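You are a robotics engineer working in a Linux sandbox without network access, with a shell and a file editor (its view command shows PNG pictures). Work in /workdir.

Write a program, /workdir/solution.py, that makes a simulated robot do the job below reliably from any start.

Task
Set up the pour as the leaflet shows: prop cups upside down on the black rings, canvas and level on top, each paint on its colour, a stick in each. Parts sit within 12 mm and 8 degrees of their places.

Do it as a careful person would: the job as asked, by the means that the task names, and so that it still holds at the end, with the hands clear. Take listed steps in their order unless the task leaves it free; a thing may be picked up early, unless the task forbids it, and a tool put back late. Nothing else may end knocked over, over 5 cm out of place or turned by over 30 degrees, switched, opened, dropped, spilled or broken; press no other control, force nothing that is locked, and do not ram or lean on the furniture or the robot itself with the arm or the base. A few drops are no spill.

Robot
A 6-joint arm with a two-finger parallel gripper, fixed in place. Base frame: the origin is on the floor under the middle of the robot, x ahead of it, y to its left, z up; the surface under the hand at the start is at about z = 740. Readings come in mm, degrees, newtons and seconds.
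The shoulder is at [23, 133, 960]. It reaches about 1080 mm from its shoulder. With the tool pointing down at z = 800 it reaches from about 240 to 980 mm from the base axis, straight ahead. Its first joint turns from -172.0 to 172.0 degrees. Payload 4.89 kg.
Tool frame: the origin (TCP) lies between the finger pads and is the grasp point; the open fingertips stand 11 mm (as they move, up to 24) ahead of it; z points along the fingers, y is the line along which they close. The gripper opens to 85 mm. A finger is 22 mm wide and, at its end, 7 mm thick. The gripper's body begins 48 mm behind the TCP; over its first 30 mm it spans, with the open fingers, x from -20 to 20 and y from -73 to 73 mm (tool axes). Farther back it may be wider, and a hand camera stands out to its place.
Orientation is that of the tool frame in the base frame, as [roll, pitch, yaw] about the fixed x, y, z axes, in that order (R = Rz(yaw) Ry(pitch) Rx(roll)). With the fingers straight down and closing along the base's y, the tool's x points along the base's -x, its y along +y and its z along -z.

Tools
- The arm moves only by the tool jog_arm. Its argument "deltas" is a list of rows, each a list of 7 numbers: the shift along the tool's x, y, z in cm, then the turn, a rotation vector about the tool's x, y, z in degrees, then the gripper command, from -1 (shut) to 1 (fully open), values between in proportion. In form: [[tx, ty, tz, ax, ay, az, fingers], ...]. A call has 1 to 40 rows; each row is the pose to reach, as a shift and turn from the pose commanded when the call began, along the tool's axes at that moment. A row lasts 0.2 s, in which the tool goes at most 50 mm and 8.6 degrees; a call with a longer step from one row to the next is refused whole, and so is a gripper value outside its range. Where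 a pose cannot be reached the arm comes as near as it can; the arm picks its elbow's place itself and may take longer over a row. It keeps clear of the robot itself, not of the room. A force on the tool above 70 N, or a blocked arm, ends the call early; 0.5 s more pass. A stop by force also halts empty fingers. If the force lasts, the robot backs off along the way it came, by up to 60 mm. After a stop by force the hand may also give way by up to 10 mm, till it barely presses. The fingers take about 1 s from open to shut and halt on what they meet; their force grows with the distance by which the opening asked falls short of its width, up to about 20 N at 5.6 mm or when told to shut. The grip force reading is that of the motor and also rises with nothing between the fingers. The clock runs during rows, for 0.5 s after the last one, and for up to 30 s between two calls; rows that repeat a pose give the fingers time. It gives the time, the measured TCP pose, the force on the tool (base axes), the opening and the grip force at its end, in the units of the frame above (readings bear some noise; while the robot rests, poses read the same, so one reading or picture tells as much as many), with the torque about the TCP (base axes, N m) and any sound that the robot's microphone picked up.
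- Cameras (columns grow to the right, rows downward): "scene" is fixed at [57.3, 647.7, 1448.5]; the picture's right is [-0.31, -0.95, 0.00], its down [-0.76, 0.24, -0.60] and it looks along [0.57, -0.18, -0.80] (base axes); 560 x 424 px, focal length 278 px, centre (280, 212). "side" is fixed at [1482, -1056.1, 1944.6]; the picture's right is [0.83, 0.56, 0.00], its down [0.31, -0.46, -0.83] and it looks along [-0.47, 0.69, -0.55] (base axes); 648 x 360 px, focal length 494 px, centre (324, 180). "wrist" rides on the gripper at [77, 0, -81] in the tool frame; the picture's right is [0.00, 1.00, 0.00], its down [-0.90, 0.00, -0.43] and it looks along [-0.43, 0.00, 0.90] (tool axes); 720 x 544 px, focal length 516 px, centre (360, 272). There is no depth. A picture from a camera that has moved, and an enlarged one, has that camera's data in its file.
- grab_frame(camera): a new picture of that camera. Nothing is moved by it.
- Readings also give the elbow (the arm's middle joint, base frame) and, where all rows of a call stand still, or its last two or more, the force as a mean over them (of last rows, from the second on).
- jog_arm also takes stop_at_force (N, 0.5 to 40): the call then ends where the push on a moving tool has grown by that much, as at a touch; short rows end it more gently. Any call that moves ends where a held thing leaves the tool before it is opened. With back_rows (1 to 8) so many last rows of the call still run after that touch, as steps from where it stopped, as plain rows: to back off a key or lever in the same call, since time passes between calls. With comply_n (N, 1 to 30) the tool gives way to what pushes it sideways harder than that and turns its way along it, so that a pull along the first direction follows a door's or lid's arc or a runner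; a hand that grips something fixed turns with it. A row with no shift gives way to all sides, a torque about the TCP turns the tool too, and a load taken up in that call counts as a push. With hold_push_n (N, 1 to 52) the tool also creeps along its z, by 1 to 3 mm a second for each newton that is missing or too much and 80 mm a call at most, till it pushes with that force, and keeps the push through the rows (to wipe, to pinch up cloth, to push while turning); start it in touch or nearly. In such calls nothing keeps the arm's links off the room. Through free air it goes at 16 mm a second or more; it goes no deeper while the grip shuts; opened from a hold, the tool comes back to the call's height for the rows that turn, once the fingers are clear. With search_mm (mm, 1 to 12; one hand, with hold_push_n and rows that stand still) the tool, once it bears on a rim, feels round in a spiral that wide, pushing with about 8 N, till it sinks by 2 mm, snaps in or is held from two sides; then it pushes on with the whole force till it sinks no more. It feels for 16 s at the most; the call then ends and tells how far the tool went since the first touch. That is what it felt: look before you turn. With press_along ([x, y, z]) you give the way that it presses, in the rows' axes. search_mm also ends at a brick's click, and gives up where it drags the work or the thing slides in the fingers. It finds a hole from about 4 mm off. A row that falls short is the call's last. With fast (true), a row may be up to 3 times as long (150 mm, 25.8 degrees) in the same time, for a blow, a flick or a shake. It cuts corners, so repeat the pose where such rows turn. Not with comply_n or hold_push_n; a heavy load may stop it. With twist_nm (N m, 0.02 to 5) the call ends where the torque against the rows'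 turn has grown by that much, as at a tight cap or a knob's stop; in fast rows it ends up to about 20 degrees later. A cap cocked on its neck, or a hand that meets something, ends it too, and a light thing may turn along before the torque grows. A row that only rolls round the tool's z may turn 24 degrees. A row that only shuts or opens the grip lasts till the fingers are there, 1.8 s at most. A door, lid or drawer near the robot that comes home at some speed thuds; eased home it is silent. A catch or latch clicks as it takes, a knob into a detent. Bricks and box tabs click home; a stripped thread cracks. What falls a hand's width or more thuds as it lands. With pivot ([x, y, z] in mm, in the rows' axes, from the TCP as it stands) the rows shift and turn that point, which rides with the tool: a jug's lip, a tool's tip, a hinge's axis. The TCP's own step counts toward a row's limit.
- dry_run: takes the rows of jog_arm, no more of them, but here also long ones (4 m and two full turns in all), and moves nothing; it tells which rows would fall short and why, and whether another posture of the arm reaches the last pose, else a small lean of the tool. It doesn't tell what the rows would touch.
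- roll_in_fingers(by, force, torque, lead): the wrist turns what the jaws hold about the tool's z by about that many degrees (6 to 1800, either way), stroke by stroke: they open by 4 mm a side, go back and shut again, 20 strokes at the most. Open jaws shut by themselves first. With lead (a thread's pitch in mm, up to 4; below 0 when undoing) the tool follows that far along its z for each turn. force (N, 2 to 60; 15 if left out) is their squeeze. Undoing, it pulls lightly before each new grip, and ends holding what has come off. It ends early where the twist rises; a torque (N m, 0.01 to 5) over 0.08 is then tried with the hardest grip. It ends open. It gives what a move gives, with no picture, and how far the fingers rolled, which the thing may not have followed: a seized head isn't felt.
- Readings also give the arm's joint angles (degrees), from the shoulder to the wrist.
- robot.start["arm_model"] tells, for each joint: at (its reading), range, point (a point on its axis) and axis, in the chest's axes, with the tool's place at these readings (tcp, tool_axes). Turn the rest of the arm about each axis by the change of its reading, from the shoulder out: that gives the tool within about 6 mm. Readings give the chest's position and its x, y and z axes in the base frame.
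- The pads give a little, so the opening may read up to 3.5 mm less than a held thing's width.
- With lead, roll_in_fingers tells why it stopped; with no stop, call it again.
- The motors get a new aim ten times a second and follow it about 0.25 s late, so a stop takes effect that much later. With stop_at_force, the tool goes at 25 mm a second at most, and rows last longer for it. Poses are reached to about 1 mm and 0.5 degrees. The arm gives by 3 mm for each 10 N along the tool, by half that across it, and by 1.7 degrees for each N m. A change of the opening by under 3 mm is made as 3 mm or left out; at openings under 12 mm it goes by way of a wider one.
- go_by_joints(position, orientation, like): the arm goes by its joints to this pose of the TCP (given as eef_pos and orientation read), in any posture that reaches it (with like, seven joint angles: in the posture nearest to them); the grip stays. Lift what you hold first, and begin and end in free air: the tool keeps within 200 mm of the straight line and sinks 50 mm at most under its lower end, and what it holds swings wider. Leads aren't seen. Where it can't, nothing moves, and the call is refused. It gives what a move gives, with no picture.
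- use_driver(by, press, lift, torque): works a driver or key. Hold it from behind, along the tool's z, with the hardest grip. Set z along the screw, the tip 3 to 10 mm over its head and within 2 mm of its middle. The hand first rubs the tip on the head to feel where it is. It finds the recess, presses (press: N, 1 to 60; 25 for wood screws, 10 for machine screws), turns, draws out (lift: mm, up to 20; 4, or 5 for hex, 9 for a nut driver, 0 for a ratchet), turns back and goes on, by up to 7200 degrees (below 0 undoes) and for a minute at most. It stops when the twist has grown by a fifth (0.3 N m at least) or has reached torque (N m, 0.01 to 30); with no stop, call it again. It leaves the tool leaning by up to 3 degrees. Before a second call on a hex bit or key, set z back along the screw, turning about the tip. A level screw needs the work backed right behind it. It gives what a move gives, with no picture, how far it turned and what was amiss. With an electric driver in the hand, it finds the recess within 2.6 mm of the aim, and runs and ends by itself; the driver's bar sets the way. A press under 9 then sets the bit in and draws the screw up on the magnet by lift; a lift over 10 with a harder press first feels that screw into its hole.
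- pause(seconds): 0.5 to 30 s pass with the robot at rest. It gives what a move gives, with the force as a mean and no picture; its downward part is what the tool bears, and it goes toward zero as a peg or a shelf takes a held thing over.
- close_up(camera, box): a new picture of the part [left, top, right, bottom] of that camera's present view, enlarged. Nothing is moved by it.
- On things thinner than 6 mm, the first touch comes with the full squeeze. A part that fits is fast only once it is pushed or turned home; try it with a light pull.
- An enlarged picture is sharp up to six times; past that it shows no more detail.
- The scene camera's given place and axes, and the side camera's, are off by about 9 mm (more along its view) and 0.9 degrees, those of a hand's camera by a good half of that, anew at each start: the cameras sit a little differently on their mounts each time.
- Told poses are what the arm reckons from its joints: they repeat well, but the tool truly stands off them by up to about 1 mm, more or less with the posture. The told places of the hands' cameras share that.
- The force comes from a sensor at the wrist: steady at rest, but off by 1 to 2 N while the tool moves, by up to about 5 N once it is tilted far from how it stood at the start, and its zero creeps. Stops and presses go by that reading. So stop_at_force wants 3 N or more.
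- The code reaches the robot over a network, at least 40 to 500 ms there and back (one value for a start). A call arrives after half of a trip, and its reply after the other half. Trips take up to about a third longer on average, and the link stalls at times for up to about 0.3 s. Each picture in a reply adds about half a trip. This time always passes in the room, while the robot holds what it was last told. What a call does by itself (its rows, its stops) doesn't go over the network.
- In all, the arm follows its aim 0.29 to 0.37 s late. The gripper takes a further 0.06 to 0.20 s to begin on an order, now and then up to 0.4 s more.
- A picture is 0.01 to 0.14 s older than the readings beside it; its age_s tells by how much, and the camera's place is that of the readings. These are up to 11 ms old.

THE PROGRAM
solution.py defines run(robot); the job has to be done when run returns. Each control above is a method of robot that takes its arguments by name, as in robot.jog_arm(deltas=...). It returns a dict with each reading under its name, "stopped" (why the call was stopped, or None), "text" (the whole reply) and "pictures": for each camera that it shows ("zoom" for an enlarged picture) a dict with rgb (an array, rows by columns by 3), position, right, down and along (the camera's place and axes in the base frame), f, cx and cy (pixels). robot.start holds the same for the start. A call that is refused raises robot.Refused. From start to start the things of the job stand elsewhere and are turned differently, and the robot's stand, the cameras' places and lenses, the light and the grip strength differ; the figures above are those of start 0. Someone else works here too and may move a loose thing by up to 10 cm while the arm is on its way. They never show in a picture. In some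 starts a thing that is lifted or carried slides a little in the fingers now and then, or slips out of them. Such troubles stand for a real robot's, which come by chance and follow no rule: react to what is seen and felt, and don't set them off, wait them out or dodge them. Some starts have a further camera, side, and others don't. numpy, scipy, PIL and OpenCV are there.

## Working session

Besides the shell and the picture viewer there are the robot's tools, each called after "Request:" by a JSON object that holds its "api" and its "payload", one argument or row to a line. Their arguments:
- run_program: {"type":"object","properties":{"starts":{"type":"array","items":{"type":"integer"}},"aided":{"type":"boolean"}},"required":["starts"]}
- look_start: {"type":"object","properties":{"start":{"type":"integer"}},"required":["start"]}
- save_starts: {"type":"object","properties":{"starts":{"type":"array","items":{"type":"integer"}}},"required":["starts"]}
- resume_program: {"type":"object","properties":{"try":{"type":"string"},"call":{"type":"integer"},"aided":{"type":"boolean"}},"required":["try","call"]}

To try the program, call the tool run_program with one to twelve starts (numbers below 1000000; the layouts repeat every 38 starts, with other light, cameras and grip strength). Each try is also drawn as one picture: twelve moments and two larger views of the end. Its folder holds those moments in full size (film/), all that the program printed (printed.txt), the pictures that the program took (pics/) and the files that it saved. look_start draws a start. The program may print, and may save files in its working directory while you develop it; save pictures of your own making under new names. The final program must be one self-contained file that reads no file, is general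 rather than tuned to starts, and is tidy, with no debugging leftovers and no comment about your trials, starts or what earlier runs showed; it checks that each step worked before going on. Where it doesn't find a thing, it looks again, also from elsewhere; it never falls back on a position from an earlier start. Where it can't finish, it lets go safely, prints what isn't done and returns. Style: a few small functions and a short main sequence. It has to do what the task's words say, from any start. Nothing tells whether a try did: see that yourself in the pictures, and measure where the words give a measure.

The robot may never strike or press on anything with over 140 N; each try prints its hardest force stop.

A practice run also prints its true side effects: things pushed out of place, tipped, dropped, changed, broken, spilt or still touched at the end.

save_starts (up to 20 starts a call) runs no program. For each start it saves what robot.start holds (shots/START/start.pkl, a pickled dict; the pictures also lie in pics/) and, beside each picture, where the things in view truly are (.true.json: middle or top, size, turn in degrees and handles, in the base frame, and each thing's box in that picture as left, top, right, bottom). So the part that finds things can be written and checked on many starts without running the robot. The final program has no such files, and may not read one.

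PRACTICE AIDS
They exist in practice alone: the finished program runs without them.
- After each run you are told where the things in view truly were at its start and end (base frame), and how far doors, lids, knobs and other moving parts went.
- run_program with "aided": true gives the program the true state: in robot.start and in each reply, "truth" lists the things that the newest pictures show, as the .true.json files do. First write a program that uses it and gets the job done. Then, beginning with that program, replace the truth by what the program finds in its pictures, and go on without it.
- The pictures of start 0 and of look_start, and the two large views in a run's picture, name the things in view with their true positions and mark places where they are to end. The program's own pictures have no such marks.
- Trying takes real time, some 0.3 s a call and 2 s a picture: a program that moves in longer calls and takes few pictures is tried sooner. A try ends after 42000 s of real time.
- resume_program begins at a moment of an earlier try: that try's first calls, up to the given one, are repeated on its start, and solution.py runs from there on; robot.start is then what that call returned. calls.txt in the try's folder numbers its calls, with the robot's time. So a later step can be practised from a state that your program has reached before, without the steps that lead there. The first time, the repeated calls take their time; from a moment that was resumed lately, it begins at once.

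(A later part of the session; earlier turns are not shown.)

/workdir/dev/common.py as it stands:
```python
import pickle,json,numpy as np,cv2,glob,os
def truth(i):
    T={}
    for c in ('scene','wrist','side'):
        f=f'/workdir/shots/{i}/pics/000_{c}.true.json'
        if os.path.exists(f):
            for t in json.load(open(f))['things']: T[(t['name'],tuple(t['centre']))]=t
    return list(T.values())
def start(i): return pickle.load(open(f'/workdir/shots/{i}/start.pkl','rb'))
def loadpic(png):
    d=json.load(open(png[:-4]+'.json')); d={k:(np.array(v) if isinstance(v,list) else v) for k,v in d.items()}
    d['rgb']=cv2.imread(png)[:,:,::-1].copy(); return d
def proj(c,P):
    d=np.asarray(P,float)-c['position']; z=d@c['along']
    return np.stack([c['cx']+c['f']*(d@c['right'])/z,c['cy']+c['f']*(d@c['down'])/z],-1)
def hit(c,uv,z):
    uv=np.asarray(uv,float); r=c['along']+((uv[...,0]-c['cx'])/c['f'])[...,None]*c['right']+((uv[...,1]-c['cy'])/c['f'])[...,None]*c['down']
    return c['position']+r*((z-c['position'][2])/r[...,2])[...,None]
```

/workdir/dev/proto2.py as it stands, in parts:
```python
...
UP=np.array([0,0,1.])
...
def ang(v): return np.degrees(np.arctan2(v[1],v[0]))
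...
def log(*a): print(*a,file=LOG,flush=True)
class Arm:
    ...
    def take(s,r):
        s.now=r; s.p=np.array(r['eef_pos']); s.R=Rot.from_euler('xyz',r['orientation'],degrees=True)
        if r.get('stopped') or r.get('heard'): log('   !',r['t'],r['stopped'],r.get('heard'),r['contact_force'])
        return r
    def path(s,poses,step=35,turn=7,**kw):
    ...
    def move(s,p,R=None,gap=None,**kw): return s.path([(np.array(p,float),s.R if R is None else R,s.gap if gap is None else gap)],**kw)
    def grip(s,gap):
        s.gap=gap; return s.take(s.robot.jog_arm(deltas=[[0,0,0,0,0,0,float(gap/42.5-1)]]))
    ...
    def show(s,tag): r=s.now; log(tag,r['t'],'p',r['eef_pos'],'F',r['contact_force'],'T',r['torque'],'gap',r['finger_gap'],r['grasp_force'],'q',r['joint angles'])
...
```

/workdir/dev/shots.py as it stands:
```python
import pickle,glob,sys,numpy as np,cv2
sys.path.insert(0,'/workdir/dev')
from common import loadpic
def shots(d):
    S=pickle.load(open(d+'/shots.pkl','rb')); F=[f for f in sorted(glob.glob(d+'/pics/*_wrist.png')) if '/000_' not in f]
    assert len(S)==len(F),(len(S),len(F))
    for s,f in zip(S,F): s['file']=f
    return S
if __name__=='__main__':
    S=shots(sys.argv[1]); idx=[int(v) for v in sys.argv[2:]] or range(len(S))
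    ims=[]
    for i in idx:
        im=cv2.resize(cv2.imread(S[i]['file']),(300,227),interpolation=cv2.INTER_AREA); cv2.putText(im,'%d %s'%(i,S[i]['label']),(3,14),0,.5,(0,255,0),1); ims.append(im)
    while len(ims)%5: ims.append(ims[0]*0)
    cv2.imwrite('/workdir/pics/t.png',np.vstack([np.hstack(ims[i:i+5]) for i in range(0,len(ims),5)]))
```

View /workdir/pics/t.png

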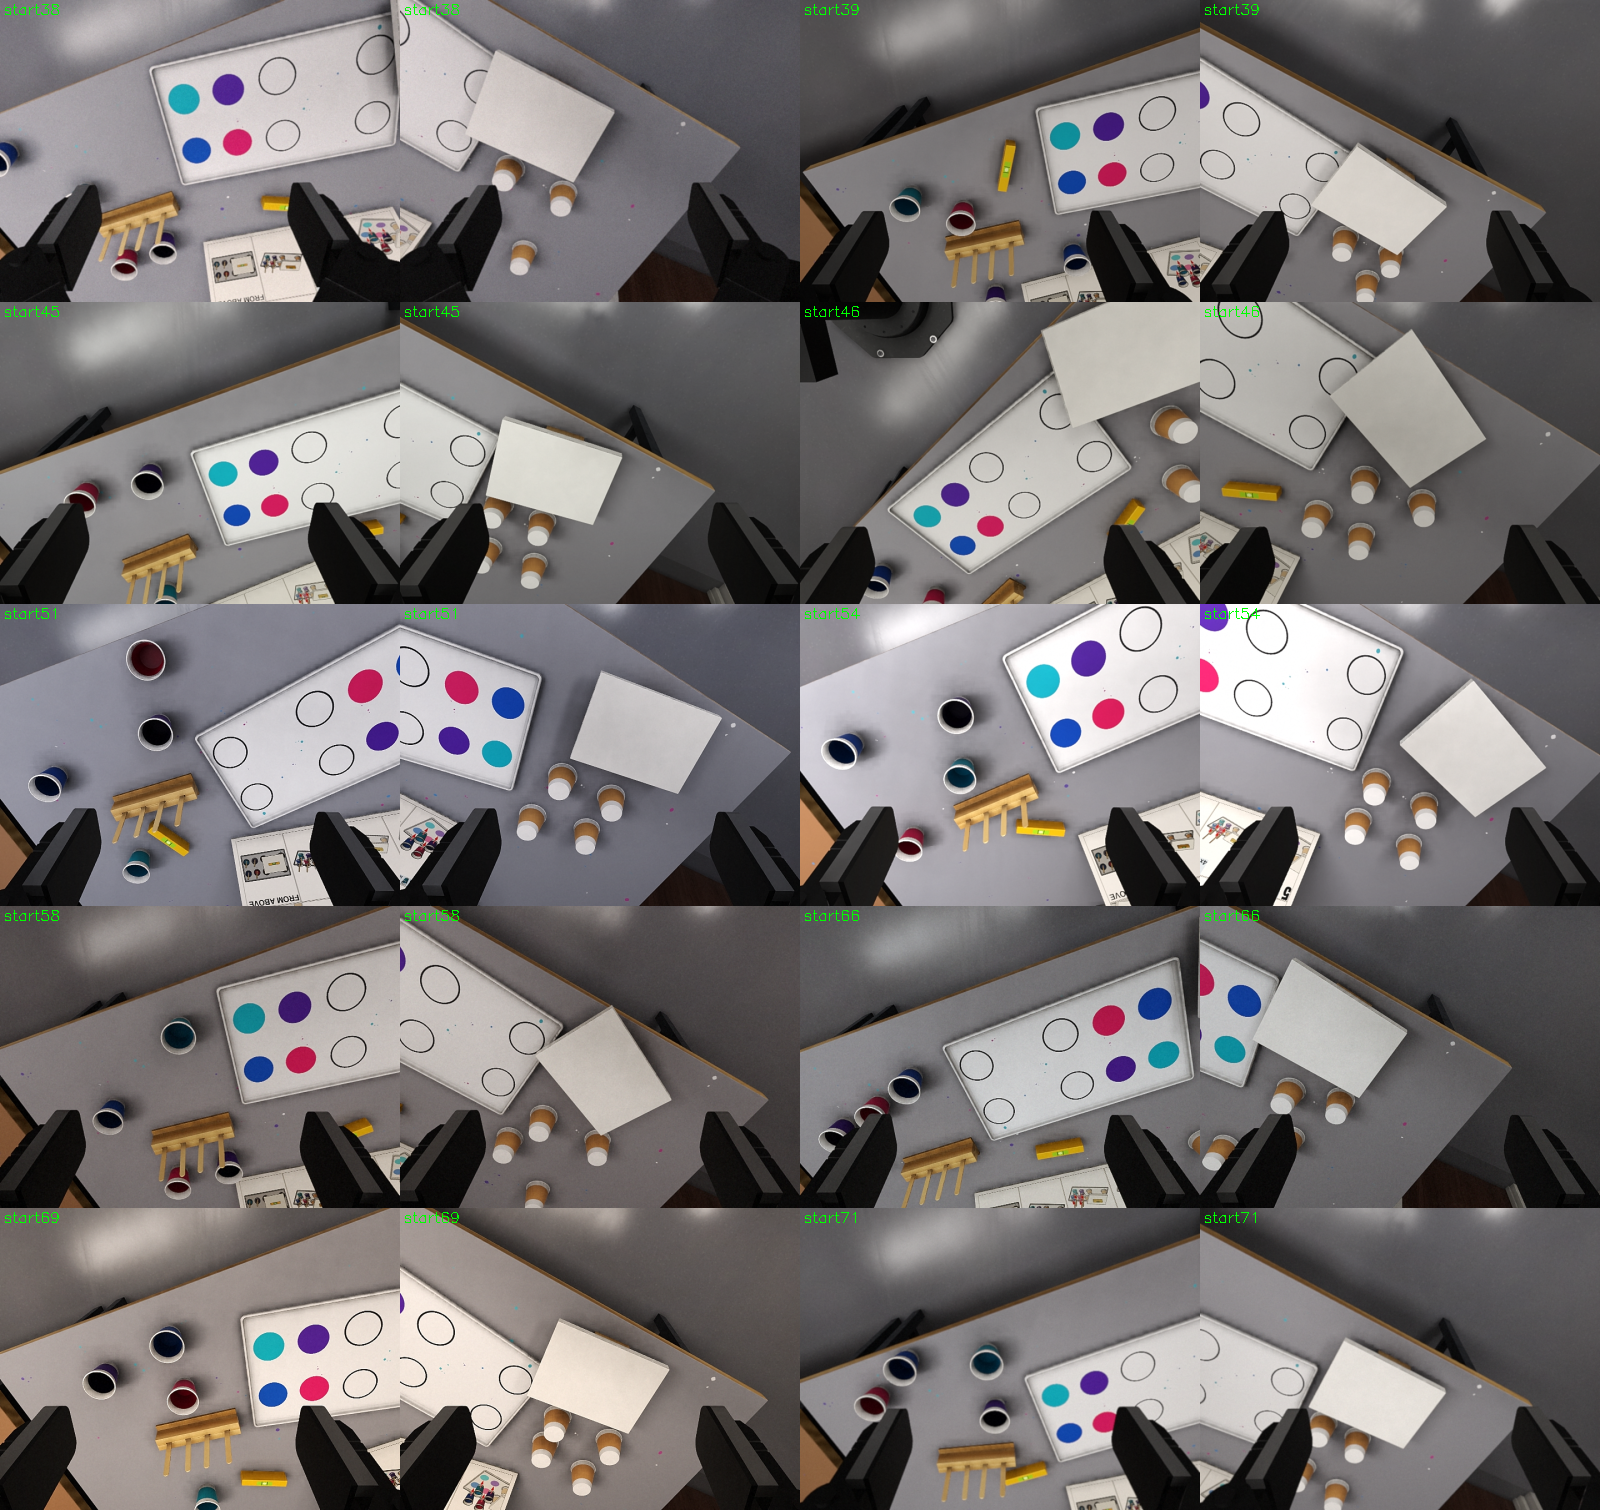

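```bash
cd /workdir; sed -n '1,/^def things/p' dev/proto2.py > dev/head.py; cat dev/head.py > solution.py; cat >> solution.py <<'E'
def run(robot):
    a=Arm(robot); c=robot.start['pictures']['scene']; C=np.array(c['position'])
    P=np.array([520,420,1000.]); out=[]
    v=C-(P+UP*80); h=ang(v)
    for name,gap,R in (('xz',85,None),('yz85',85,None),('yz46',46,None),('yz10',10,None)):
        u=v/np.linalg.norm(v); z=-(UP-u*(u@UP)); z/=np.linalg.norm(z)
        if name=='xz': y=u; x=np.cross(y,z)
        else: x=u; y=np.cross(z,x)
        R=Rot.from_matrix(np.c_[x,y,z])
        a.move(P,R,gap); a.grip(gap); a.show(name)
        d=P+R.apply([0,0,-80])-C; px=c['cx']+c['f']*(d@c['right'])/(d@c['along']); py=c['cy']+c['f']*(d@c['down'])/(d@c['along'])
        r=robot.close_up(camera='scene',box=[int(px-70),int(py-70),int(px+70),int(py+70)])
        out.append((name,a.p,a.R.as_matrix(),r['pictures']['zoom']))
    pickle.dump(out,open('hand.pkl','wb'))
E
```

```text
(no output)
```

Request:
{"api": "run_program", "payload": {
  "starts": [0],
  "aided": true
}}

```text
start 0: the program ran to its end; ended at 13 s after 12 calls; force stops 0; side effects: none; picture: runs/019_start0/film.png
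truly, at the start (base frame, mm): marked pouring tray middle [480.0, 392.0, 746.0], turned -53.0 degrees; empty prop cup middle [352.0, 653.0, 768.0], turned -44.0 degrees; empty prop cup middle [269.0, 738.0, 768.0], turned -51.0 degrees; empty prop cup middle [441.0, 739.0, 768.0], turned -45.0 degrees; empty prop cup middle [407.0, 865.0, 768.0], turned -79.0 degrees; oblong blank canvas middle [248.0, 564.0, 788.0], turned -44.0 degrees; pocket level middle [652.0, 511.0, 754.0], turned 111.0 degrees; pink banded cup middle [930.0, 258.0, 768.0], turned -115.0 degrees; short stir stick middle [765.0, 282.0, 803.0], turned -45.0 degrees; blue banded cup middle [770.0, -38.0, 768.0], turned 178.0 degrees; short stir stick middle [793.0, 253.0, 803.0], turned -45.0 degrees; purple banded cup middle [849.0, 317.0, 768.0], turned -25.0 degrees; short stir stick middle [819.0, 227.0, 803.0], turned 135.0 degrees; teal banded cup middle [797.0, 124.0, 768.0], turned 148.0 degrees; short stir stick middle [847.0, 199.0, 803.0], turned 135.0 degrees; stick holder middle [806.0, 240.0, 758.0], turned -45.0 degrees
truly, at the end (base frame, mm): marked pouring tray middle [480.0, 392.0, 746.0], turned -53.0 degrees; empty prop cup middle [352.0, 653.0, 768.0], turned -44.0 degrees; empty prop cup middle [269.0, 738.0, 768.0], turned -51.0 degrees; empty prop cup middle [441.0, 739.0, 768.0], turned -45.0 degrees; empty prop cup middle [407.0, 865.0, 768.0], turned -79.0 degrees; oblong blank canvas middle [248.0, 564.0, 788.0], turned -44.0 degrees; pocket level middle [652.0, 511.0, 754.0], turned 111.0 degrees; pink banded cup middle [930.0, 258.0, 768.0], turned -115.0 degrees; blue banded cup middle [770.0, -38.0, 768.0], turned 178.0 degrees; purple banded cup middle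 [849.0, 317.0, 768.0], turned -25.0 degrees; short stir stick middle [819.0, 227.0, 803.0], turned 135.0 degrees; teal banded cup middle [797.0, 124.0, 768.0], turned 148.0 degrees; short stir stick middle [847.0, 199.0, 803.0], turned 135.0 degrees; leaflet middle [774.0, 626.0, 873.0], turned -52.0 degrees; stick holder middle [806.0, 240.0, 758.0], turned -45.0 degrees
```

```bash
cd /workdir; cat runs/019_start0/log.txt | cut -c1-150; python - <<'E'
import sys; sys.path.insert(0,'dev')
from common import *
out=pickle.load(open('runs/019_start0/hand.pkl','rb')); ims=[]
for name,p,R,c in out:
    c={k:(np.array(v) if isinstance(v,list) else v) for k,v in c.items()}
    u,w=np.meshgrid(np.arange(-130,130,.5),np.arange(-250,50,.5))
    ax=R[:,0] if name=='xz' else R[:,1]
    P=p+u[...,None]*ax+w[...,None]*R[:,2]
    uv=proj(c,P).astype(np.float32)
    im=cv2.remap(c['rgb'],uv[...,0],uv[...,1],cv2.INTER_CUBIC)[:,:,::-1].copy()
    im=(255*(im/255.)**.5).astype(np.uint8)
    for k in range(-120,130,20): cv2.line(im,((k+130)*2,0),((k+130)*2,600),(0,255,0) if k==0 else (0,140,0),1); cv2.putText(im,str(k),((k+130)*2-10,595),0,.33,(0,0,255),1)
    for k in range(-240,50,20): cv2.line(im,(0,(k+250)*2),(520,(k+250)*2),(0,255,0) if k==0 else (0,140,0),1); cv2.putText(im,str(k),(0,(k+250)*2),0,.35,(0,0,255),1)
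    ims.append(im)
cv2.imwrite('pics/t.png',np.vstack([np.hstack(ims[:2]),np.hstack(ims[2:])]))
E
```

```text
xz 4.0 p [520.0, 419.9, 1000.2] F [1.8, 0.7, -0.6] T [-0.11, 0.17, 0.17] gap 85.3 0.0 q [20.2, 28.5, 0.0, 75.1, 77.5, 65.2, -49.4]
yz85 8.7 p [520.5, 419.8, 999.9] F [1.6, 0.8, -0.6] T [-0.1, 0.16, 0.17] gap 85.3 0.1 q [20.1, 28.6, 0.0, 75.1, 77.3, 65.0, 40.3]
yz46 10.8 p [519.6, 420.0, 999.8] F [1.7, 0.8, -0.5] T [-0.11, 0.18, 0.18] gap 46.2 0.1 q [20.1, 28.5, 0.0, 75.2, 77.4, 65.0, 40.4]
yz10 13.0 p [519.6, 420.0, 999.8] F [1.8, 0.7, -0.3] T [-0.11, 0.17, 0.17] gap 10.5 0.0 q [20.1, 28.5, 0.0, 75.2, 77.4, 65.0, 40.4]
```

View /workdir/pics/t.png

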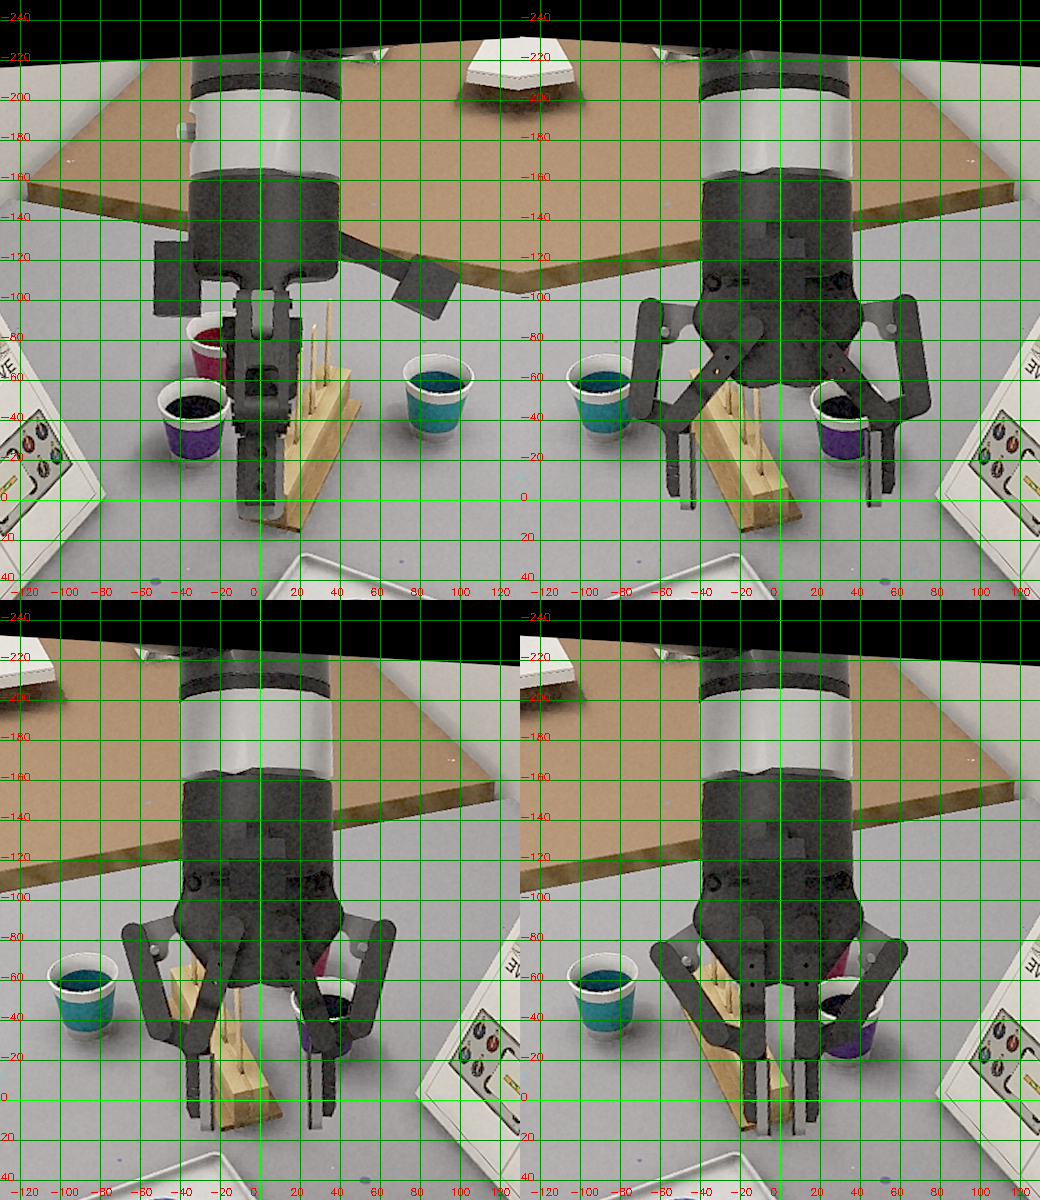

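```bash
cd /workdir; python - <<'E'
import sys; sys.path.insert(0,'dev')
from shots import shots
import cv2,numpy as np,glob
S=shots('runs/018_start39'); print([(i,s['label']) for i,s in enumerate(S)])
ims=[]
for i in (8,10,20,22,25,26,28,29,32,41,43,55):
    im=cv2.resize(cv2.imread(S[i]['file']),(480,363),interpolation=cv2.INTER_AREA); cv2.putText(im,'%d %s'%(i,S[i]['label']),(3,14),0,.5,(0,255,0),1); ims.append(im)
cv2.imwrite('pics/t.png',np.vstack([np.hstack(ims[i:i+4]) for i in range(0,len(ims),4)]))
E
```

```text
[(0, 'survey'), (1, 'survey'), (2, 'survey'), (3, 'survey'), (4, 'calib'), (5, 'calib'), (6, 'calib'), (7, 'canvas'), (8, 'cup'), (9, 'held'), (10, 'placed'), (11, 'cup'), (12, 'held'), (13, 'placed'), (14, 'cup'), (15, 'held'), (16, 'placed'), (17, 'cup'), (18, 'held'), (19, 'placed'), (20, 'props'), (21, 'canvas'), (22, 'front'), (23, 'gripped'), (24, 'over'), (25, 'canvas placed'), (26, 'level'), (27, 'level held'), (28, 'level placed'), (29, 'cup'), (30, 'held'), (31, 'placed'), (32, 'cup'), (33, 'held'), (34, 'placed'), (35, 'cup'), (36, 'held'), (37, 'placed'), (38, 'cup'), (39, 'held'), (40, 'placed'), (41, 'holder'), (42, 'holder'), (43, 'stick'), (44, 'stick held'), (45, 'stick placed'), (46, 'stick'), (47, 'stick held'), (48, 'stick placed'), (49, 'stick'), (50, 'stick held'), (51, 'stick placed'), (52, 'stick'), (53, 'stick held'), (54, 'stick placed'), (55, 'final'), (56, 'final')]
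```

View /workdir/pics/t.png

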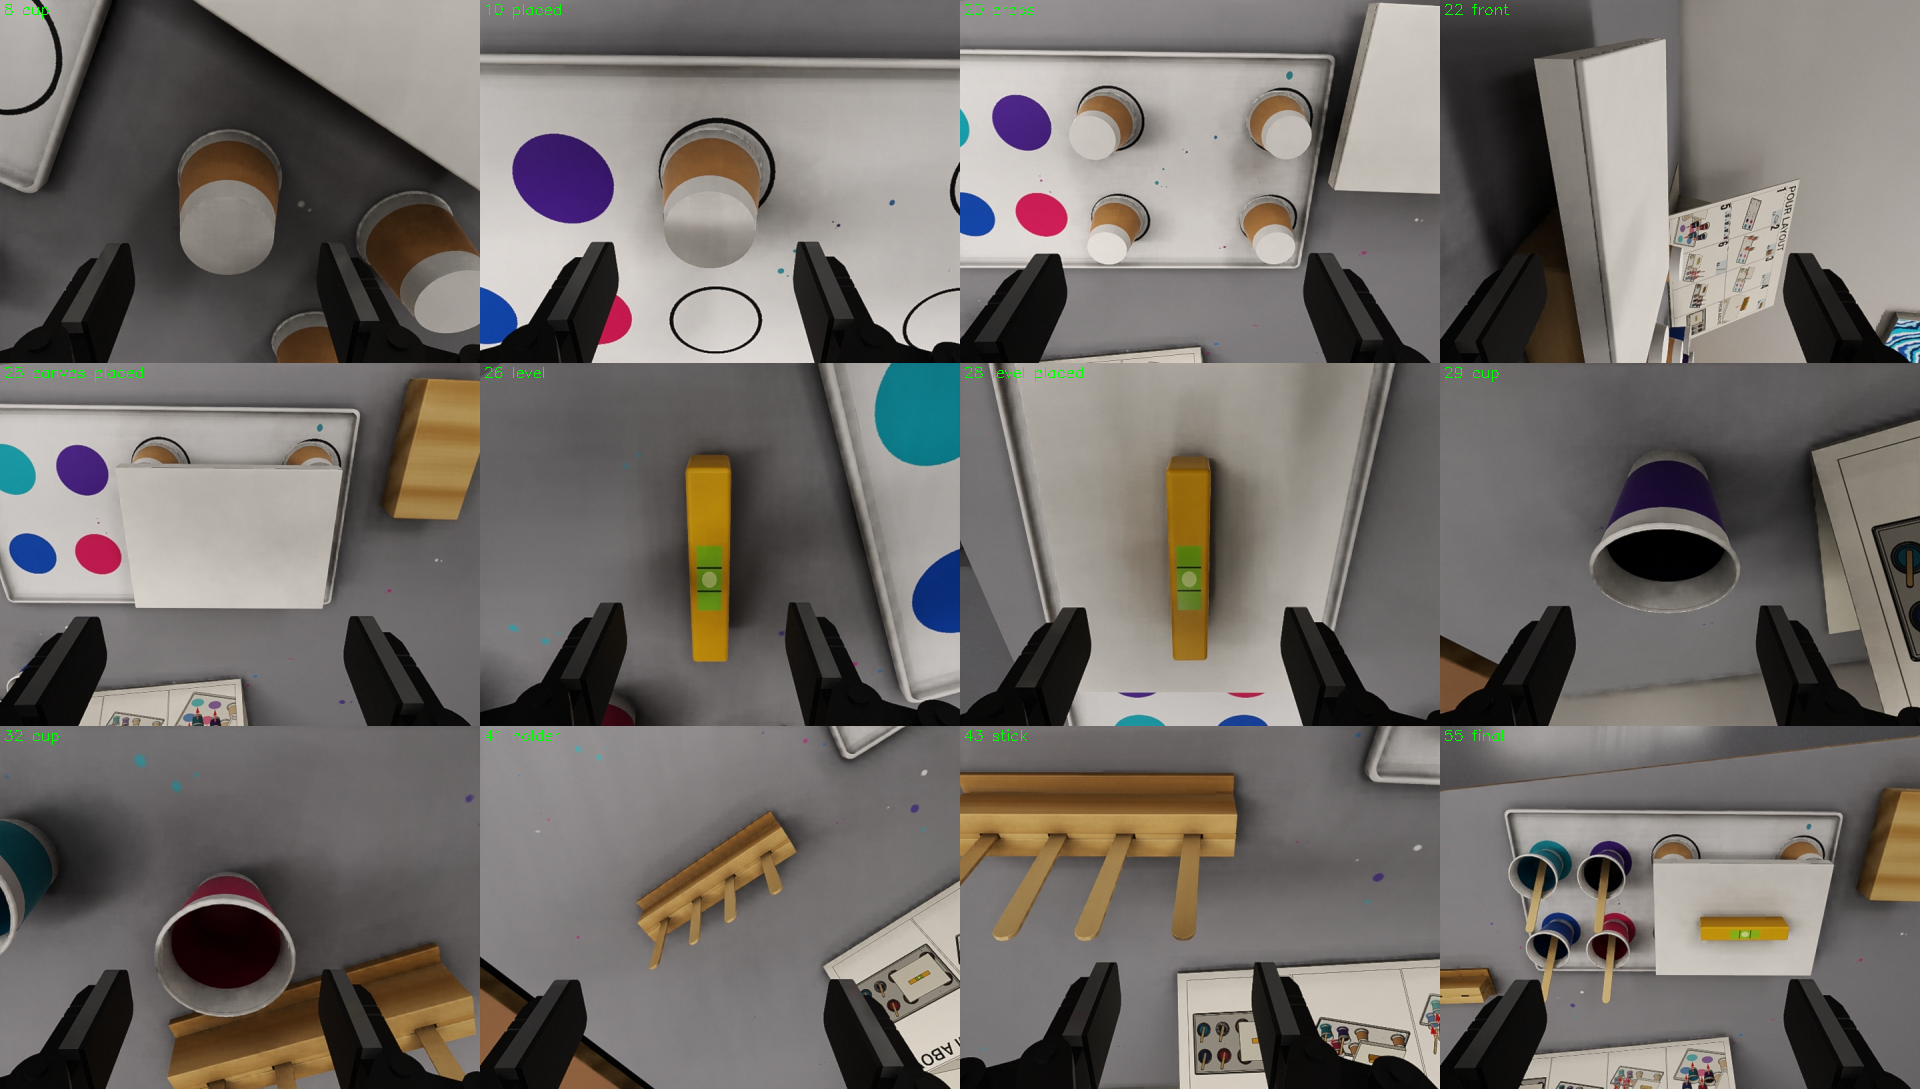

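```bash
cd /workdir; cat > dev/see0.py <<'E'
import numpy as np, cv2
from scipy.spatial.transform import Rotation as Rot
from scipy.optimize import least_squares
UP=np.array([0,0,1.])
def d3(a):
    a=np.radians(a); return np.stack([np.cos(a),np.sin(a),np.zeros_like(a)],-1)
def balance(rgb):
    rgb=cv2.GaussianBlur(rgb.astype(np.float32),(0,0),.8)
    px=rgb[::4,::4].reshape(-1,3); hi,lo=px.max(1),px.min(1)
    grey=px[(hi-lo<.25*hi)&(lo>50)&(hi<245)]
    return rgb/np.median(grey/grey.mean(1,keepdims=True),0)
E
python - <<'E'
import sys; sys.path.insert(0,'/workdir/dev')
from see0 import *
from common import *
from shots import shots
import glob
for d in sorted(glob.glob('runs/018_*')):
    S=shots(d); out={}
    for s in S[:7]:
        c=loadpic(s['file']); im=balance(c['rgb']); hsv=cv2.cvtColor(im,cv2.COLOR_RGB2HSV)
        for t in s['truth']:
            P=np.array(t['centre'],float); n=t['name'].split()[0]+t['name'].split()[-1]
            u=c['position']-P; u[2]=0; u/=np.linalg.norm(u)
            if 'cup' in n: P=P+u*23
            if 'level' in n: P=P+UP*14+d3(t['yaw'])*30
            if 'holder' in n: P=P+UP*18+d3(t['yaw'])*75
            if 'stick' in n and 'short' in n: P=P+UP*20
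            x,y=proj(c,P).round().astype(int)
            if 5<x<715 and 5<y<400: out.setdefault(n,[]).append(hsv[y,x])
    print(d[-2:],' '.join('%s %d/%.2f/%d'%(k[:6],*np.median(v,0)) for k,v in sorted(out.items())))
E
```

```text
38 bluecu 144/0.43/121 canvas 52/0.07/198 emptyc 34/0.08/177 marked 61/0.02/211 oblong 51/0.07/198 pocket 47/0.16/127 shorts 40/0.44/201 tealcu 274/0.49/40
39 bluecu 223/0.82/68 emptyc 29/0.52/125 marked 79/0.02/193 oblong 64/0.04/202 pinkcu 345/0.84/96 pocket 39/0.49/106 tealcu 189/0.82/66
45 canvas 66/0.05/218 emptyc 30/0.65/107 marked 84/0.01/199 oblong 60/0.04/216 pinkcu 345/0.83/98 pocket 46/0.93/190 purple 262/0.59/61
46 canvas 68/0.03/192 emptyc 30/0.65/117 marked 95/0.01/182 oblong 62/0.03/186 pinkcu 313/0.04/52 pocket 46/0.94/178 shorts 263/0.02/98
51 bluecu 223/0.82/73 canvas 52/0.09/196 emptyc 29/0.64/124 marked 54/0.06/217 oblong 48/0.10/200 pinkcu 178/0.38/37 purple 307/0.37/105 shorts 40/0.47/184
54 bluecu 223/0.73/85 canvas 59/0.05/219 emptyc 30/0.64/149 marked 73/0.03/229 oblong 55/0.06/218 pocket 42/0.07/31 purple 261/0.54/71 shorts 39/0.46/194 tealcu 189/0.76/96
58 bluecu 224/0.82/62 canvas 108/0.04/191 emptyc 31/0.65/132 marked 150/0.03/182 oblong 105/0.03/200 pocket 46/0.95/179 shorts 314/0.02/105 tealcu 187/0.78/68
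66 bluecu 222/0.82/64 canvas 87/0.03/180 emptyc 29/0.68/101 marked 133/0.01/179 oblong 88/0.02/179 pinkcu 345/0.86/81 pocket 46/0.94/178 purple 261/0.72/48
69 bluecu 225/0.72/76 canvas 86/0.03/224 emptyc 29/0.66/120 marked 149/0.01/208 oblong 97/0.03/216 pinkcu 345/0.84/95 purple 262/0.65/52 shorts 43/0.11/148
71 bluecu 224/0.73/72 canvas 76/0.04/229 emptyc 31/0.64/129 marked 81/0.01/198 oblong 58/0.04/226 pinkcu 345/0.83/96 purple 261/0.72/64 tealcu 189/0.79/83
```

```bash
cd /workdir; cat > dev/see.py <<'E'
import numpy as np, cv2
from scipy.spatial.transform import Rotation as Rot
from scipy.optimize import least_squares
UP=np.array([0,0,1.])
TABLE,FLOOR=740.,744.
WHITE,WARM,VIVID,GREEN,DARK,YELLOW=range(6)
def d3(a):
    a=np.radians(a); return np.stack([np.cos(a),np.sin(a),np.zeros_like(a)],-1)
def ramp(v,lo,hi): return np.clip((v-lo)/(hi-lo),0,1)
def tip(g): return 24.3-.95*(57-np.sqrt(57**2-(g/2-5)**2))
class View:
    def __init__(s,pic,gap=85):
        s.place=np.array(pic['position']); s.axes=np.array([pic[k] for k in ('right','down','along')]); s.f=pic['f']; s.c=np.array([pic['cx'],pic['cy']])
        rgb=cv2.GaussianBlur(pic['rgb'].astype(np.float32),(0,0),.8)
        px=rgb[::4,::4].reshape(-1,3); hi,lo=px.max(1),px.min(1)
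        grey=px[(hi-lo<.25*hi)&(lo>50)&(hi<245)]
        rgb/=np.median(grey/grey.mean(1,keepdims=True),0)
        s.rgb=rgb
        hue,_,hi=cv2.split(cv2.cvtColor(rgb,cv2.COLOR_RGB2HSV)); lo=rgb.min(2); sat=(hi-lo)/(hi+12)
        band=lambda mid,half: ramp(abs((hue-mid+180)%360-180),half+8,half)
        white=np.log(lo+12)
        F=np.stack([white/.25,band(36,14)*ramp(sat,.1,.4),band(265,85)*ramp(sat,.15,.5),band(90,25)*ramp(sat,.15,.45),-white/.9,band(47,4)*ramp(sat,.3,.7)])
        h,w=hue.shape
        v,u=np.mgrid[:h,:w]; u=abs(u-s.c[0])
        F[:,(v>365)&(u>gap*1.85)&(u<gap*1.85+110+(v-365)*1.2)]=np.nan
        F[:,[0,-1]]=F[:,:,[0,-1]]=np.nan
        s.F=F; s.mount(np.zeros(6))
    def mount(s,m):
        s.eye=s.place+m[:3]@s.axes; s.M=Rot.from_rotvec(m[3:],degrees=True).as_matrix()@s.axes
    def pixel(s,P):
        d=(P-s.eye)@s.M.T
        return s.c-.5+s.f*d[...,:2]/np.maximum(d[...,2:],1)
    def sample(s,P,k):
        uv=np.clip(s.pixel(P)+.5,0,np.array(s.F.shape[:0:-1])-1).astype(int)
        return s.F[k,uv[...,1],uv[...,0]]
def probes(points,outward,feature,facing=UP,thin=0):
    return np.column_stack([points,outward,np.broadcast_to(facing,points.shape),np.full((len(points),2),(feature,thin))])
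def circle(r,z,n=24,at=(0,0)):
    u=d3(np.arange(n)*360/n); return u*r+(*at,z),u
def oblong(hx,hy,z,n=8):
    t=(np.arange(n)*2+1)/n-1; o=np.ones(n)
    P=np.r_[np.c_[t*hx,o*hy,o*z],np.c_[o*hx,t*hy,o*z]]; U=np.repeat([[0,1,0],[1,0,0]],n,0)
    return np.r_[P,P*(-1,-1,1)],np.r_[U,-U]
def placed(P,poses):
    c,s=np.cos(np.radians(poses[:,3:])),np.sin(np.radians(poses[:,3:]))
    return np.stack([poses[:,:1]+c*P[:,0]-s*P[:,1],poses[:,1:2]+s*P[:,0]+c*P[:,1],poses[:,2:3]+P[:,2]],-1)
def score(model,views,poses,reach,detail=False):
    P,U,N,k,thin=model[:,:3],model[:,3:6],model[:,6:9],model[:,9].astype(int),model[:,10:]
    inner,outer=placed(P-U*reach*(thin==0),poses),placed(P+U*(reach+thin),poses); N=placed(N,poses*(0,0,0,1))
    total=count=0
    for v in views:
        d=np.clip(v.sample(inner,k)-v.sample(outer,k),-1,1)
        seen=np.isfinite(d)&(np.einsum('ijk,ijk->ij',N,v.eye-inner)>0)
        total=total+np.where(seen,d,0); count=count+seen
    if detail: return total,count
    return total.sum(1)/(count.sum(1)+.25*len(model))
def refine(model,views,pose,reach=6,turns=True):
    size=np.hypot(*model[:,:2].T).max(); s=np.linspace(-1,1,5)
    grid=np.stack(np.meshgrid(s,s,0,s*57/size if turns else 0),-1).reshape(-1,4)
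    while reach>.5:
        poses=pose+grid*reach; sc=score(model,views,poses,max(reach,1.2))
        w=np.exp((sc-sc.max())*150); pose=w@poses/w.sum(); reach*=.65
    return pose,score(model,views,pose[None],2)[0]
def search(model,views,z,step,turn,centre=(500,450),radius=750,keep=8):
    size=np.hypot(*model[:,:2].T).max(); s=np.arange(-radius,radius+1,step)
    xy=np.stack(np.meshgrid(s,s),-1).reshape(-1,2); xy=xy[np.hypot(*xy.T)<=radius]+centre
    spots=np.c_[xy,np.full(len(xy),z)]
    spots=spots[sum(np.isfinite(v.sample(spots+UP*model[:,2].max(),0)) for v in views)>0]
    yaws=np.arange(0,turn,1.3*57*step/size) if turn else [0]
    few=model[::max(1,len(model)//24)]
    sc=np.array([score(few,views,np.c_[spots,np.full(len(spots),y)],step*.8) for y in yaws])
    best,yaw=sc.max(0),np.take(yaws,sc.argmax(0)); found=[]
    for _ in range(keep):
        i=best.argmax(); found.append(refine(model,views,np.r_[spots[i],yaw[i]],step,turn>0))
        best[np.hypot(*(spots-spots[i])[:,:2].T)<20]=-1
    return sorted(found,key=lambda f:-f[1])
RINGS=[(1.5,-56),(1.5,56),(-162,56),(-162,-56)]; SPOTS=[(87,-51.5),(87,51.5),(166.5,-51.5),(166.5,51.5)]
def spot(at=(0,0),n=24): return probes(*circle(27.5,0,n,at),VIVID)
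def ring(at=(0,0),n=24):
    P,U=circle(31,0,n,at); return np.r_[probes(P,U,DARK,thin=1.2),probes(P,-U,DARK,thin=1.2)]
def marks(): return np.vstack([spot(a,13) for a in SPOTS]+[ring(a,5) for a in RINGS])
def calibrate(views,tray):
    seen=[]; guess=placed(np.c_[RINGS+SPOTS,np.zeros(8)],tray[None])[0]
    for v in views:
        for i,p in enumerate(guess):
            if np.isfinite(v.sample(circle(34,0)[0]+p,0)).all():
                pose,sc=search(ring() if i<4 else spot(),[v],FLOOR,2,0,p[:2],16,1)[0]
                if sc>.55: seen.append((v,i,v.pixel(pose[:3])))
    def res(x):
        for v in views: v.mount(x[:6])
        P=np.c_[x[6:].reshape(8,2),np.full(8,FLOOR)]
        return np.r_[np.concatenate([v.pixel(P[i])-uv for v,i,uv in seen]),x[:6]/(12,12,12,1.2,1.2,1.2),(P-guess).ravel()/50]
    r=least_squares(res,np.r_[np.zeros(6),guess[:,:2].ravel()],loss='soft_l1',f_scale=.5)
    return r.x[:6],r.x[6:].reshape(8,2),len(seen),np.sqrt(np.mean(res(r.x)[:2*len(seen)]**2))
E
cat > dev/t1.py <<'E'
import sys,time; sys.path.insert(0,'/workdir/dev')
from see import *
from common import loadpic,truth
from shots import shots
import glob,pickle
np.set_printoptions(precision=1,suppress=True,linewidth=200)
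out={}; L=[]
for d in sorted(glob.glob('runs/018_*')):
    S=shots(d); n=int(d[-2:]); V=[View(loadpic(s['file'])) for s in S[:7]]
    tr=[t for t in truth(n%38) if 'tray' in t['name']][0]
    t0=time.time(); f=search(marks(),V[:4],FLOOR,16,360,keep=3); t1=time.time()
    m,P,k,e=calibrate(V,f[0][0]); out[d]=m
    y=tr['yaw']; loc=np.c_[(P-tr['centre'][:2])@d3(y)[:2],(P-tr['centre'][:2])@d3(y+90)[:2]]; L.append(loc)
    print(n,'%.1fs %.1fs'%(t1-t0,time.time()-t1),f[0][0],[round(x[1],2) for x in f],tr['centre'],y,'mount',m[:3],np.round(m[3:],2).tolist(),k,'%.2f'%e)
print(np.mean(L,0).T,np.std(L,0).T); pickle.dump(out,open('dev/mounts.pkl','wb'))
E
python dev/t1.py
```

```text
38 3.1s 0.2s [475.8 383.9 744.  307.7] [np.float64(0.28), np.float64(0.26), np.float64(0.22)] [480.0, 392.0, 746.0] -53.0 mount [  0.8   6.8 -11.1] [0.57, -0.49, -0.95] 23 0.33
39 3.1s 0.1s [474.3 547.  744.  308.6] [np.float64(0.4), np.float64(0.31), np.float64(0.12)] [470.0, 551.0, 746.0] -51.0 mount [ 4.5 -4.7 -3.6] [0.13, -0.43, -0.03] 36 0.30
45 2.9s 0.2s [562.9 502.9 744.  312.3] [np.float64(0.3), np.float64(0.27), np.float64(0.26)] [566.0, 506.0, 746.0] -47.0 mount [0.8 1.9 8.6] [0.25, 0.05, -0.32] 29 0.21
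46 2.2s 0.1s [551.9 204.3 744.  130.6] [np.float64(0.38), np.float64(0.38), np.float64(0.25)] [379.0, 405.0, 746.0] -49.0 mount [ 2.9 -1.1 12.7] [-0.29, -0.47, -0.51] 8 0.13
51 2.7s 0.1s [264.8 613.9 744.  325.7] [np.float64(0.25), np.float64(0.25), np.float64(0.22)] [477.0, 470.0, 746.0] 146.0 mount [-3.1  1.   3.6] [-0.05, 0.15, 0.65] 22 0.27
54 2.8s 0.1s [357.4 437.2 744.  321.9] [np.float64(0.55), np.float64(0.47), np.float64(0.2)] [362.0, 437.0, 746.0] -38.0 mount [-0.7  0.8  2.1] [0.07, 0.06, 0.14] 38 0.14
58 2.9s 0.1s [443.3 495.5 744.  309.3] [np.float64(0.38), np.float64(0.29), np.float64(0.28)] [444.0, 496.0, 746.0] -50.0 mount [3.2 1.6 6.6] [0.06, 0.07, 0.34] 37 0.22
66 2.8s 0.1s [564.7 407.4 744.  137.2] [np.float64(0.43), np.float64(0.42), np.float64(0.42)] [564.0, 408.0, 746.0] 137.0 mount [ 0.4 -0.6  3.2] [0.18, 0.1, 0.28] 39 0.19
69 2.9s 0.1s [631.4 347.9 744.  125.3] [np.float64(0.27), np.float64(0.27), np.float64(0.26)] [483.0, 556.0, 746.0] -55.0 mount [5.8 4.8 9.4] [-0.47, 0.24, -0.09] 15 0.34
71 2.8s 0.2s [555.2 573.3 744.  316.6] [np.float64(0.55), np.float64(0.46), np.float64(0.46)] [565.0, 571.0, 746.0] -44.0 mount [-4.1  1.7 -3. ] [0.22, 0.1, -0.46] 25 0.16
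[[ 76.3  76.9  10.1   9.2 109.2 110.7 141.2 141.5]
 [-23.7  21.6  21.6 -23.4 -21.7  20.2 -21.8  19.8]] [[118.7 118.2 268.9 269.6  36.2  38.2  37.1  37.3]
 [ 52.3  50.8  51.1  51.8  48.2  46.9  48.4  47.1]]
```

```bash
cd /workdir; python - <<'E'
s=open('dev/see.py').read()
i=s.index('RINGS=')
s=s[:i]+'''RINGS=[(-128,-56),(-128,56),(-291,56),(-291,-56)]; SPOTS=[(-40,-51.5),(-40,51.5),(40,-51.5),(40,51.5)]
def spot(at=(0,0),n=24): return probes(*circle(27.5,0,n,at),VIVID)
def ring(at=(0,0),n=24):
    P,U=circle(31,0,n,at); return np.r_[probes(P,U,DARK,thin=1.2),probes(P,-U,DARK,thin=1.2)]
def sightings(views,tray):
    seen=[]; guess=placed(np.c_[RINGS+SPOTS,np.zeros(8)],tray[None])[0]
    for v in views:
        for i,p in enumerate(guess):
            if np.isfinite(v.sample(circle(34,0)[0]+p,0)).all():
                pose,sc=search(ring() if i<4 else spot(),[v],FLOOR,2,0,p[:2],24,1)[0]
                if sc>.55: seen.append((v,i,v.pixel(pose[:3])))
    return seen,guess
def find_tray(views):
    found=[pose+(0,0,0,t) for pose,_ in search(np.vstack([spot(a,13) for a in SPOTS]),views,FLOOR,12,180,keep=3) for t in (0,180)]
    n=[len(sightings(views,p)[0]) for p in found]
    return found[np.argmax(n)],n
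def calibrate(views,tray):
    seen,guess=sightings(views,tray)
    def res(x):
        for v in views: v.mount(x[:6])
        P=np.c_[x[6:].reshape(8,2),np.full(8,FLOOR)]
        return np.r_[np.concatenate([v.pixel(P[i])-uv for v,i,uv in seen]),x[:6]/(20,20,30,2,2,2),(P-guess).ravel()/100]
    r=least_squares(res,np.r_[np.zeros(6),guess[:,:2].ravel()],loss='soft_l1',f_scale=.5)
    return r.x[:6],r.x[6:].reshape(8,2),len(seen),np.sqrt(np.mean(res(r.x)[:2*len(seen)]**2))
'''
open('dev/see.py','w').write(s)
s=open('dev/t1.py').read()
s=s.replace("f=search(marks(),V[:4],FLOOR,16,360,keep=3)","f=find_tray(V[:4])").replace("calibrate(V,f[0][0])","calibrate(V,f[0])").replace("f[0][0],[round(x[1],2) for x in f]","f[0],f[1]")
open('dev/t1.py','w').write(s)
E
python dev/t1.py
```

```text
38 1.7s 0.1s [552.9 284.1 744.  307.7] [10, 11, 6, 6, 6, 7] [480.0, 392.0, 746.0] -53.0 mount [  0.9   5.8 -11.3] [0.67, -0.47, -0.97] 21 0.28
39 1.5s 0.2s [553.7 447.5 744.  308.6] [8, 15, 4, 7, 4, 8] [470.0, 551.0, 746.0] -51.0 mount [ 4.4 -4.6 -3.4] [0.13, -0.44, -0.04] 35 0.30
45 1.5s 0.2s [644.6 411.2 744.  313. ] [5, 9, 1, 1, 4, 8] [566.0, 506.0, 746.0] -47.0 mount [0.9 2.  8.8] [0.24, 0.06, -0.34] 29 0.18
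46 1.2s 0.1s [469.6 300.6 744.  130.6] [6, 6, 3, 3, 0, 0] [379.0, 405.0, 746.0] -49.0 mount [ 3.2 -1.3 12.2] [-0.26, -0.45, -0.45] 8 0.07
51 1.4s 0.2s [369.5 542.7 744.  145.8] [24, 13, 12, 6, 13, 7] [477.0, 470.0, 746.0] 146.0 mount [-3.3  0.9  3.4] [-0.04, 0.12, 0.67] 43 0.22
54 1.4s 0.2s [457.6 358.8 744.  321.6] [8, 18, 4, 9, 4, 9] [362.0, 437.0, 746.0] -38.0 mount [-0.7  0.8  2.1] [0.08, 0.07, 0.14] 38 0.13
58 1.4s 0.2s [524.5 396.  744.  309.2] [8, 17, 4, 9, 4, 9] [444.0, 496.0, 746.0] -50.0 mount [3.3 1.4 6.6] [0.08, 0.06, 0.34] 37 0.21
66 1.5s 0.1s [471.2 494.1 744.  137. ] [19, 10, 6, 6, 9, 5] [564.0, 408.0, 746.0] 137.0 mount [ 0.3 -0.7  3.1] [0.19, 0.09, 0.29] 39 0.20
69 1.5s 0.2s [557.8 451.8 744.  306.1] [8, 16, 4, 7, 4, 9] [483.0, 556.0, 746.0] -55.0 mount [6.6 4.9 9.2] [-0.49, 0.33, -0.08] 34 0.32
71 1.4s 0.1s [647.3 486.  744.  136.7] [6, 6, 4, 4, 2, 2] [565.0, 571.0, 746.0] -44.0 mount [-3.8  1.7 -3.3] [0.21, 0.13, -0.47] 17 0.15
[[ 49.9  50.2 -49.5 -49.5 101.4 102.8 149.4 149.5]
 [-35.4  32.5  32.6 -36.  -32.1  30.4 -32.2  30.2]] [[103.2 103.2 234.5 234.3  32.3  34.7  31.8  32.1]
 [ 44.8  45.2  45.1  45.4  42.   41.   42.2  41.2]]
```

```bash
cd /workdir; sed -i 's#-white/.9#-white/.3#; s#thin=1.2#thin=2#g' dev/see.py; python dev/t1.py
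```

```text
38 1.8s 0.2s [552.9 284.1 744.  307.7] [10, 17, 6, 6, 6, 8] [480.0, 392.0, 746.0] -53.0 mount [  0.7   6.3 -11.2] [0.63, -0.51, -0.97] 36 0.26
39 1.5s 0.2s [553.7 447.5 744.  308.6] [8, 16, 4, 7, 4, 9] [470.0, 551.0, 746.0] -51.0 mount [ 4.4 -4.7 -3.4] [0.14, -0.43, -0.03] 36 0.32
45 1.4s 0.1s [644.6 411.2 744.  313. ] [5, 11, 1, 4, 4, 8] [566.0, 506.0, 746.0] -47.0 mount [0.8 2.  8.8] [0.24, 0.06, -0.3] 31 0.15
46 1.1s 0.2s [469.6 300.6 744.  310.6] [6, 17, 3, 7, 0, 0] [379.0, 405.0, 746.0] -49.0 mount [ 3.1 -2.8 13.2] [-0.09, -0.44, -0.37] 28 0.17
51 1.4s 0.2s [369.5 542.7 744.  145.8] [24, 13, 12, 6, 13, 7] [477.0, 470.0, 746.0] 146.0 mount [-3.4  0.9  3.3] [-0.05, 0.12, 0.67] 43 0.21
54 1.4s 0.2s [457.6 358.8 744.  321.6] [8, 18, 4, 9, 4, 9] [362.0, 437.0, 746.0] -38.0 mount [-0.7  0.7  2. ] [0.08, 0.06, 0.15] 38 0.13
58 1.5s 0.2s [524.5 396.  744.  309.2] [8, 17, 4, 9, 4, 9] [444.0, 496.0, 746.0] -50.0 mount [3.3 1.5 6.6] [0.07, 0.07, 0.35] 37 0.20
66 1.5s 0.2s [471.2 494.1 744.  137. ] [19, 10, 6, 6, 9, 5] [564.0, 408.0, 746.0] 137.0 mount [ 0.3 -0.7  3.1] [0.19, 0.08, 0.29] 39 0.19
69 1.5s 0.2s [557.8 451.8 744.  306.1] [8, 16, 4, 7, 4, 9] [483.0, 556.0, 746.0] -55.0 mount [6.4 5.  9.1] [-0.5, 0.31, -0.08] 34 0.31
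71 1.4s 0.2s [647.3 486.  744.  316.7] [6, 12, 4, 8, 2, 4] [565.0, 571.0, 746.0] -44.0 mount [-4.3  1.5 -2.8] [0.25, 0.08, -0.47] 33 0.18
[[  -1.6   -1.4 -167.2 -167.4   85.3   85.5  166.6  165.6]
 [ -57.5   56.4   56.8  -57.2  -52.9   51.2  -52.9   51.1]] [[0.8 1.  1.  0.8 0.9 1.  3.9 1. ]
 [1.4 1.5 1.4 1.3 1.5 1.6 1.9 1.9]]
```

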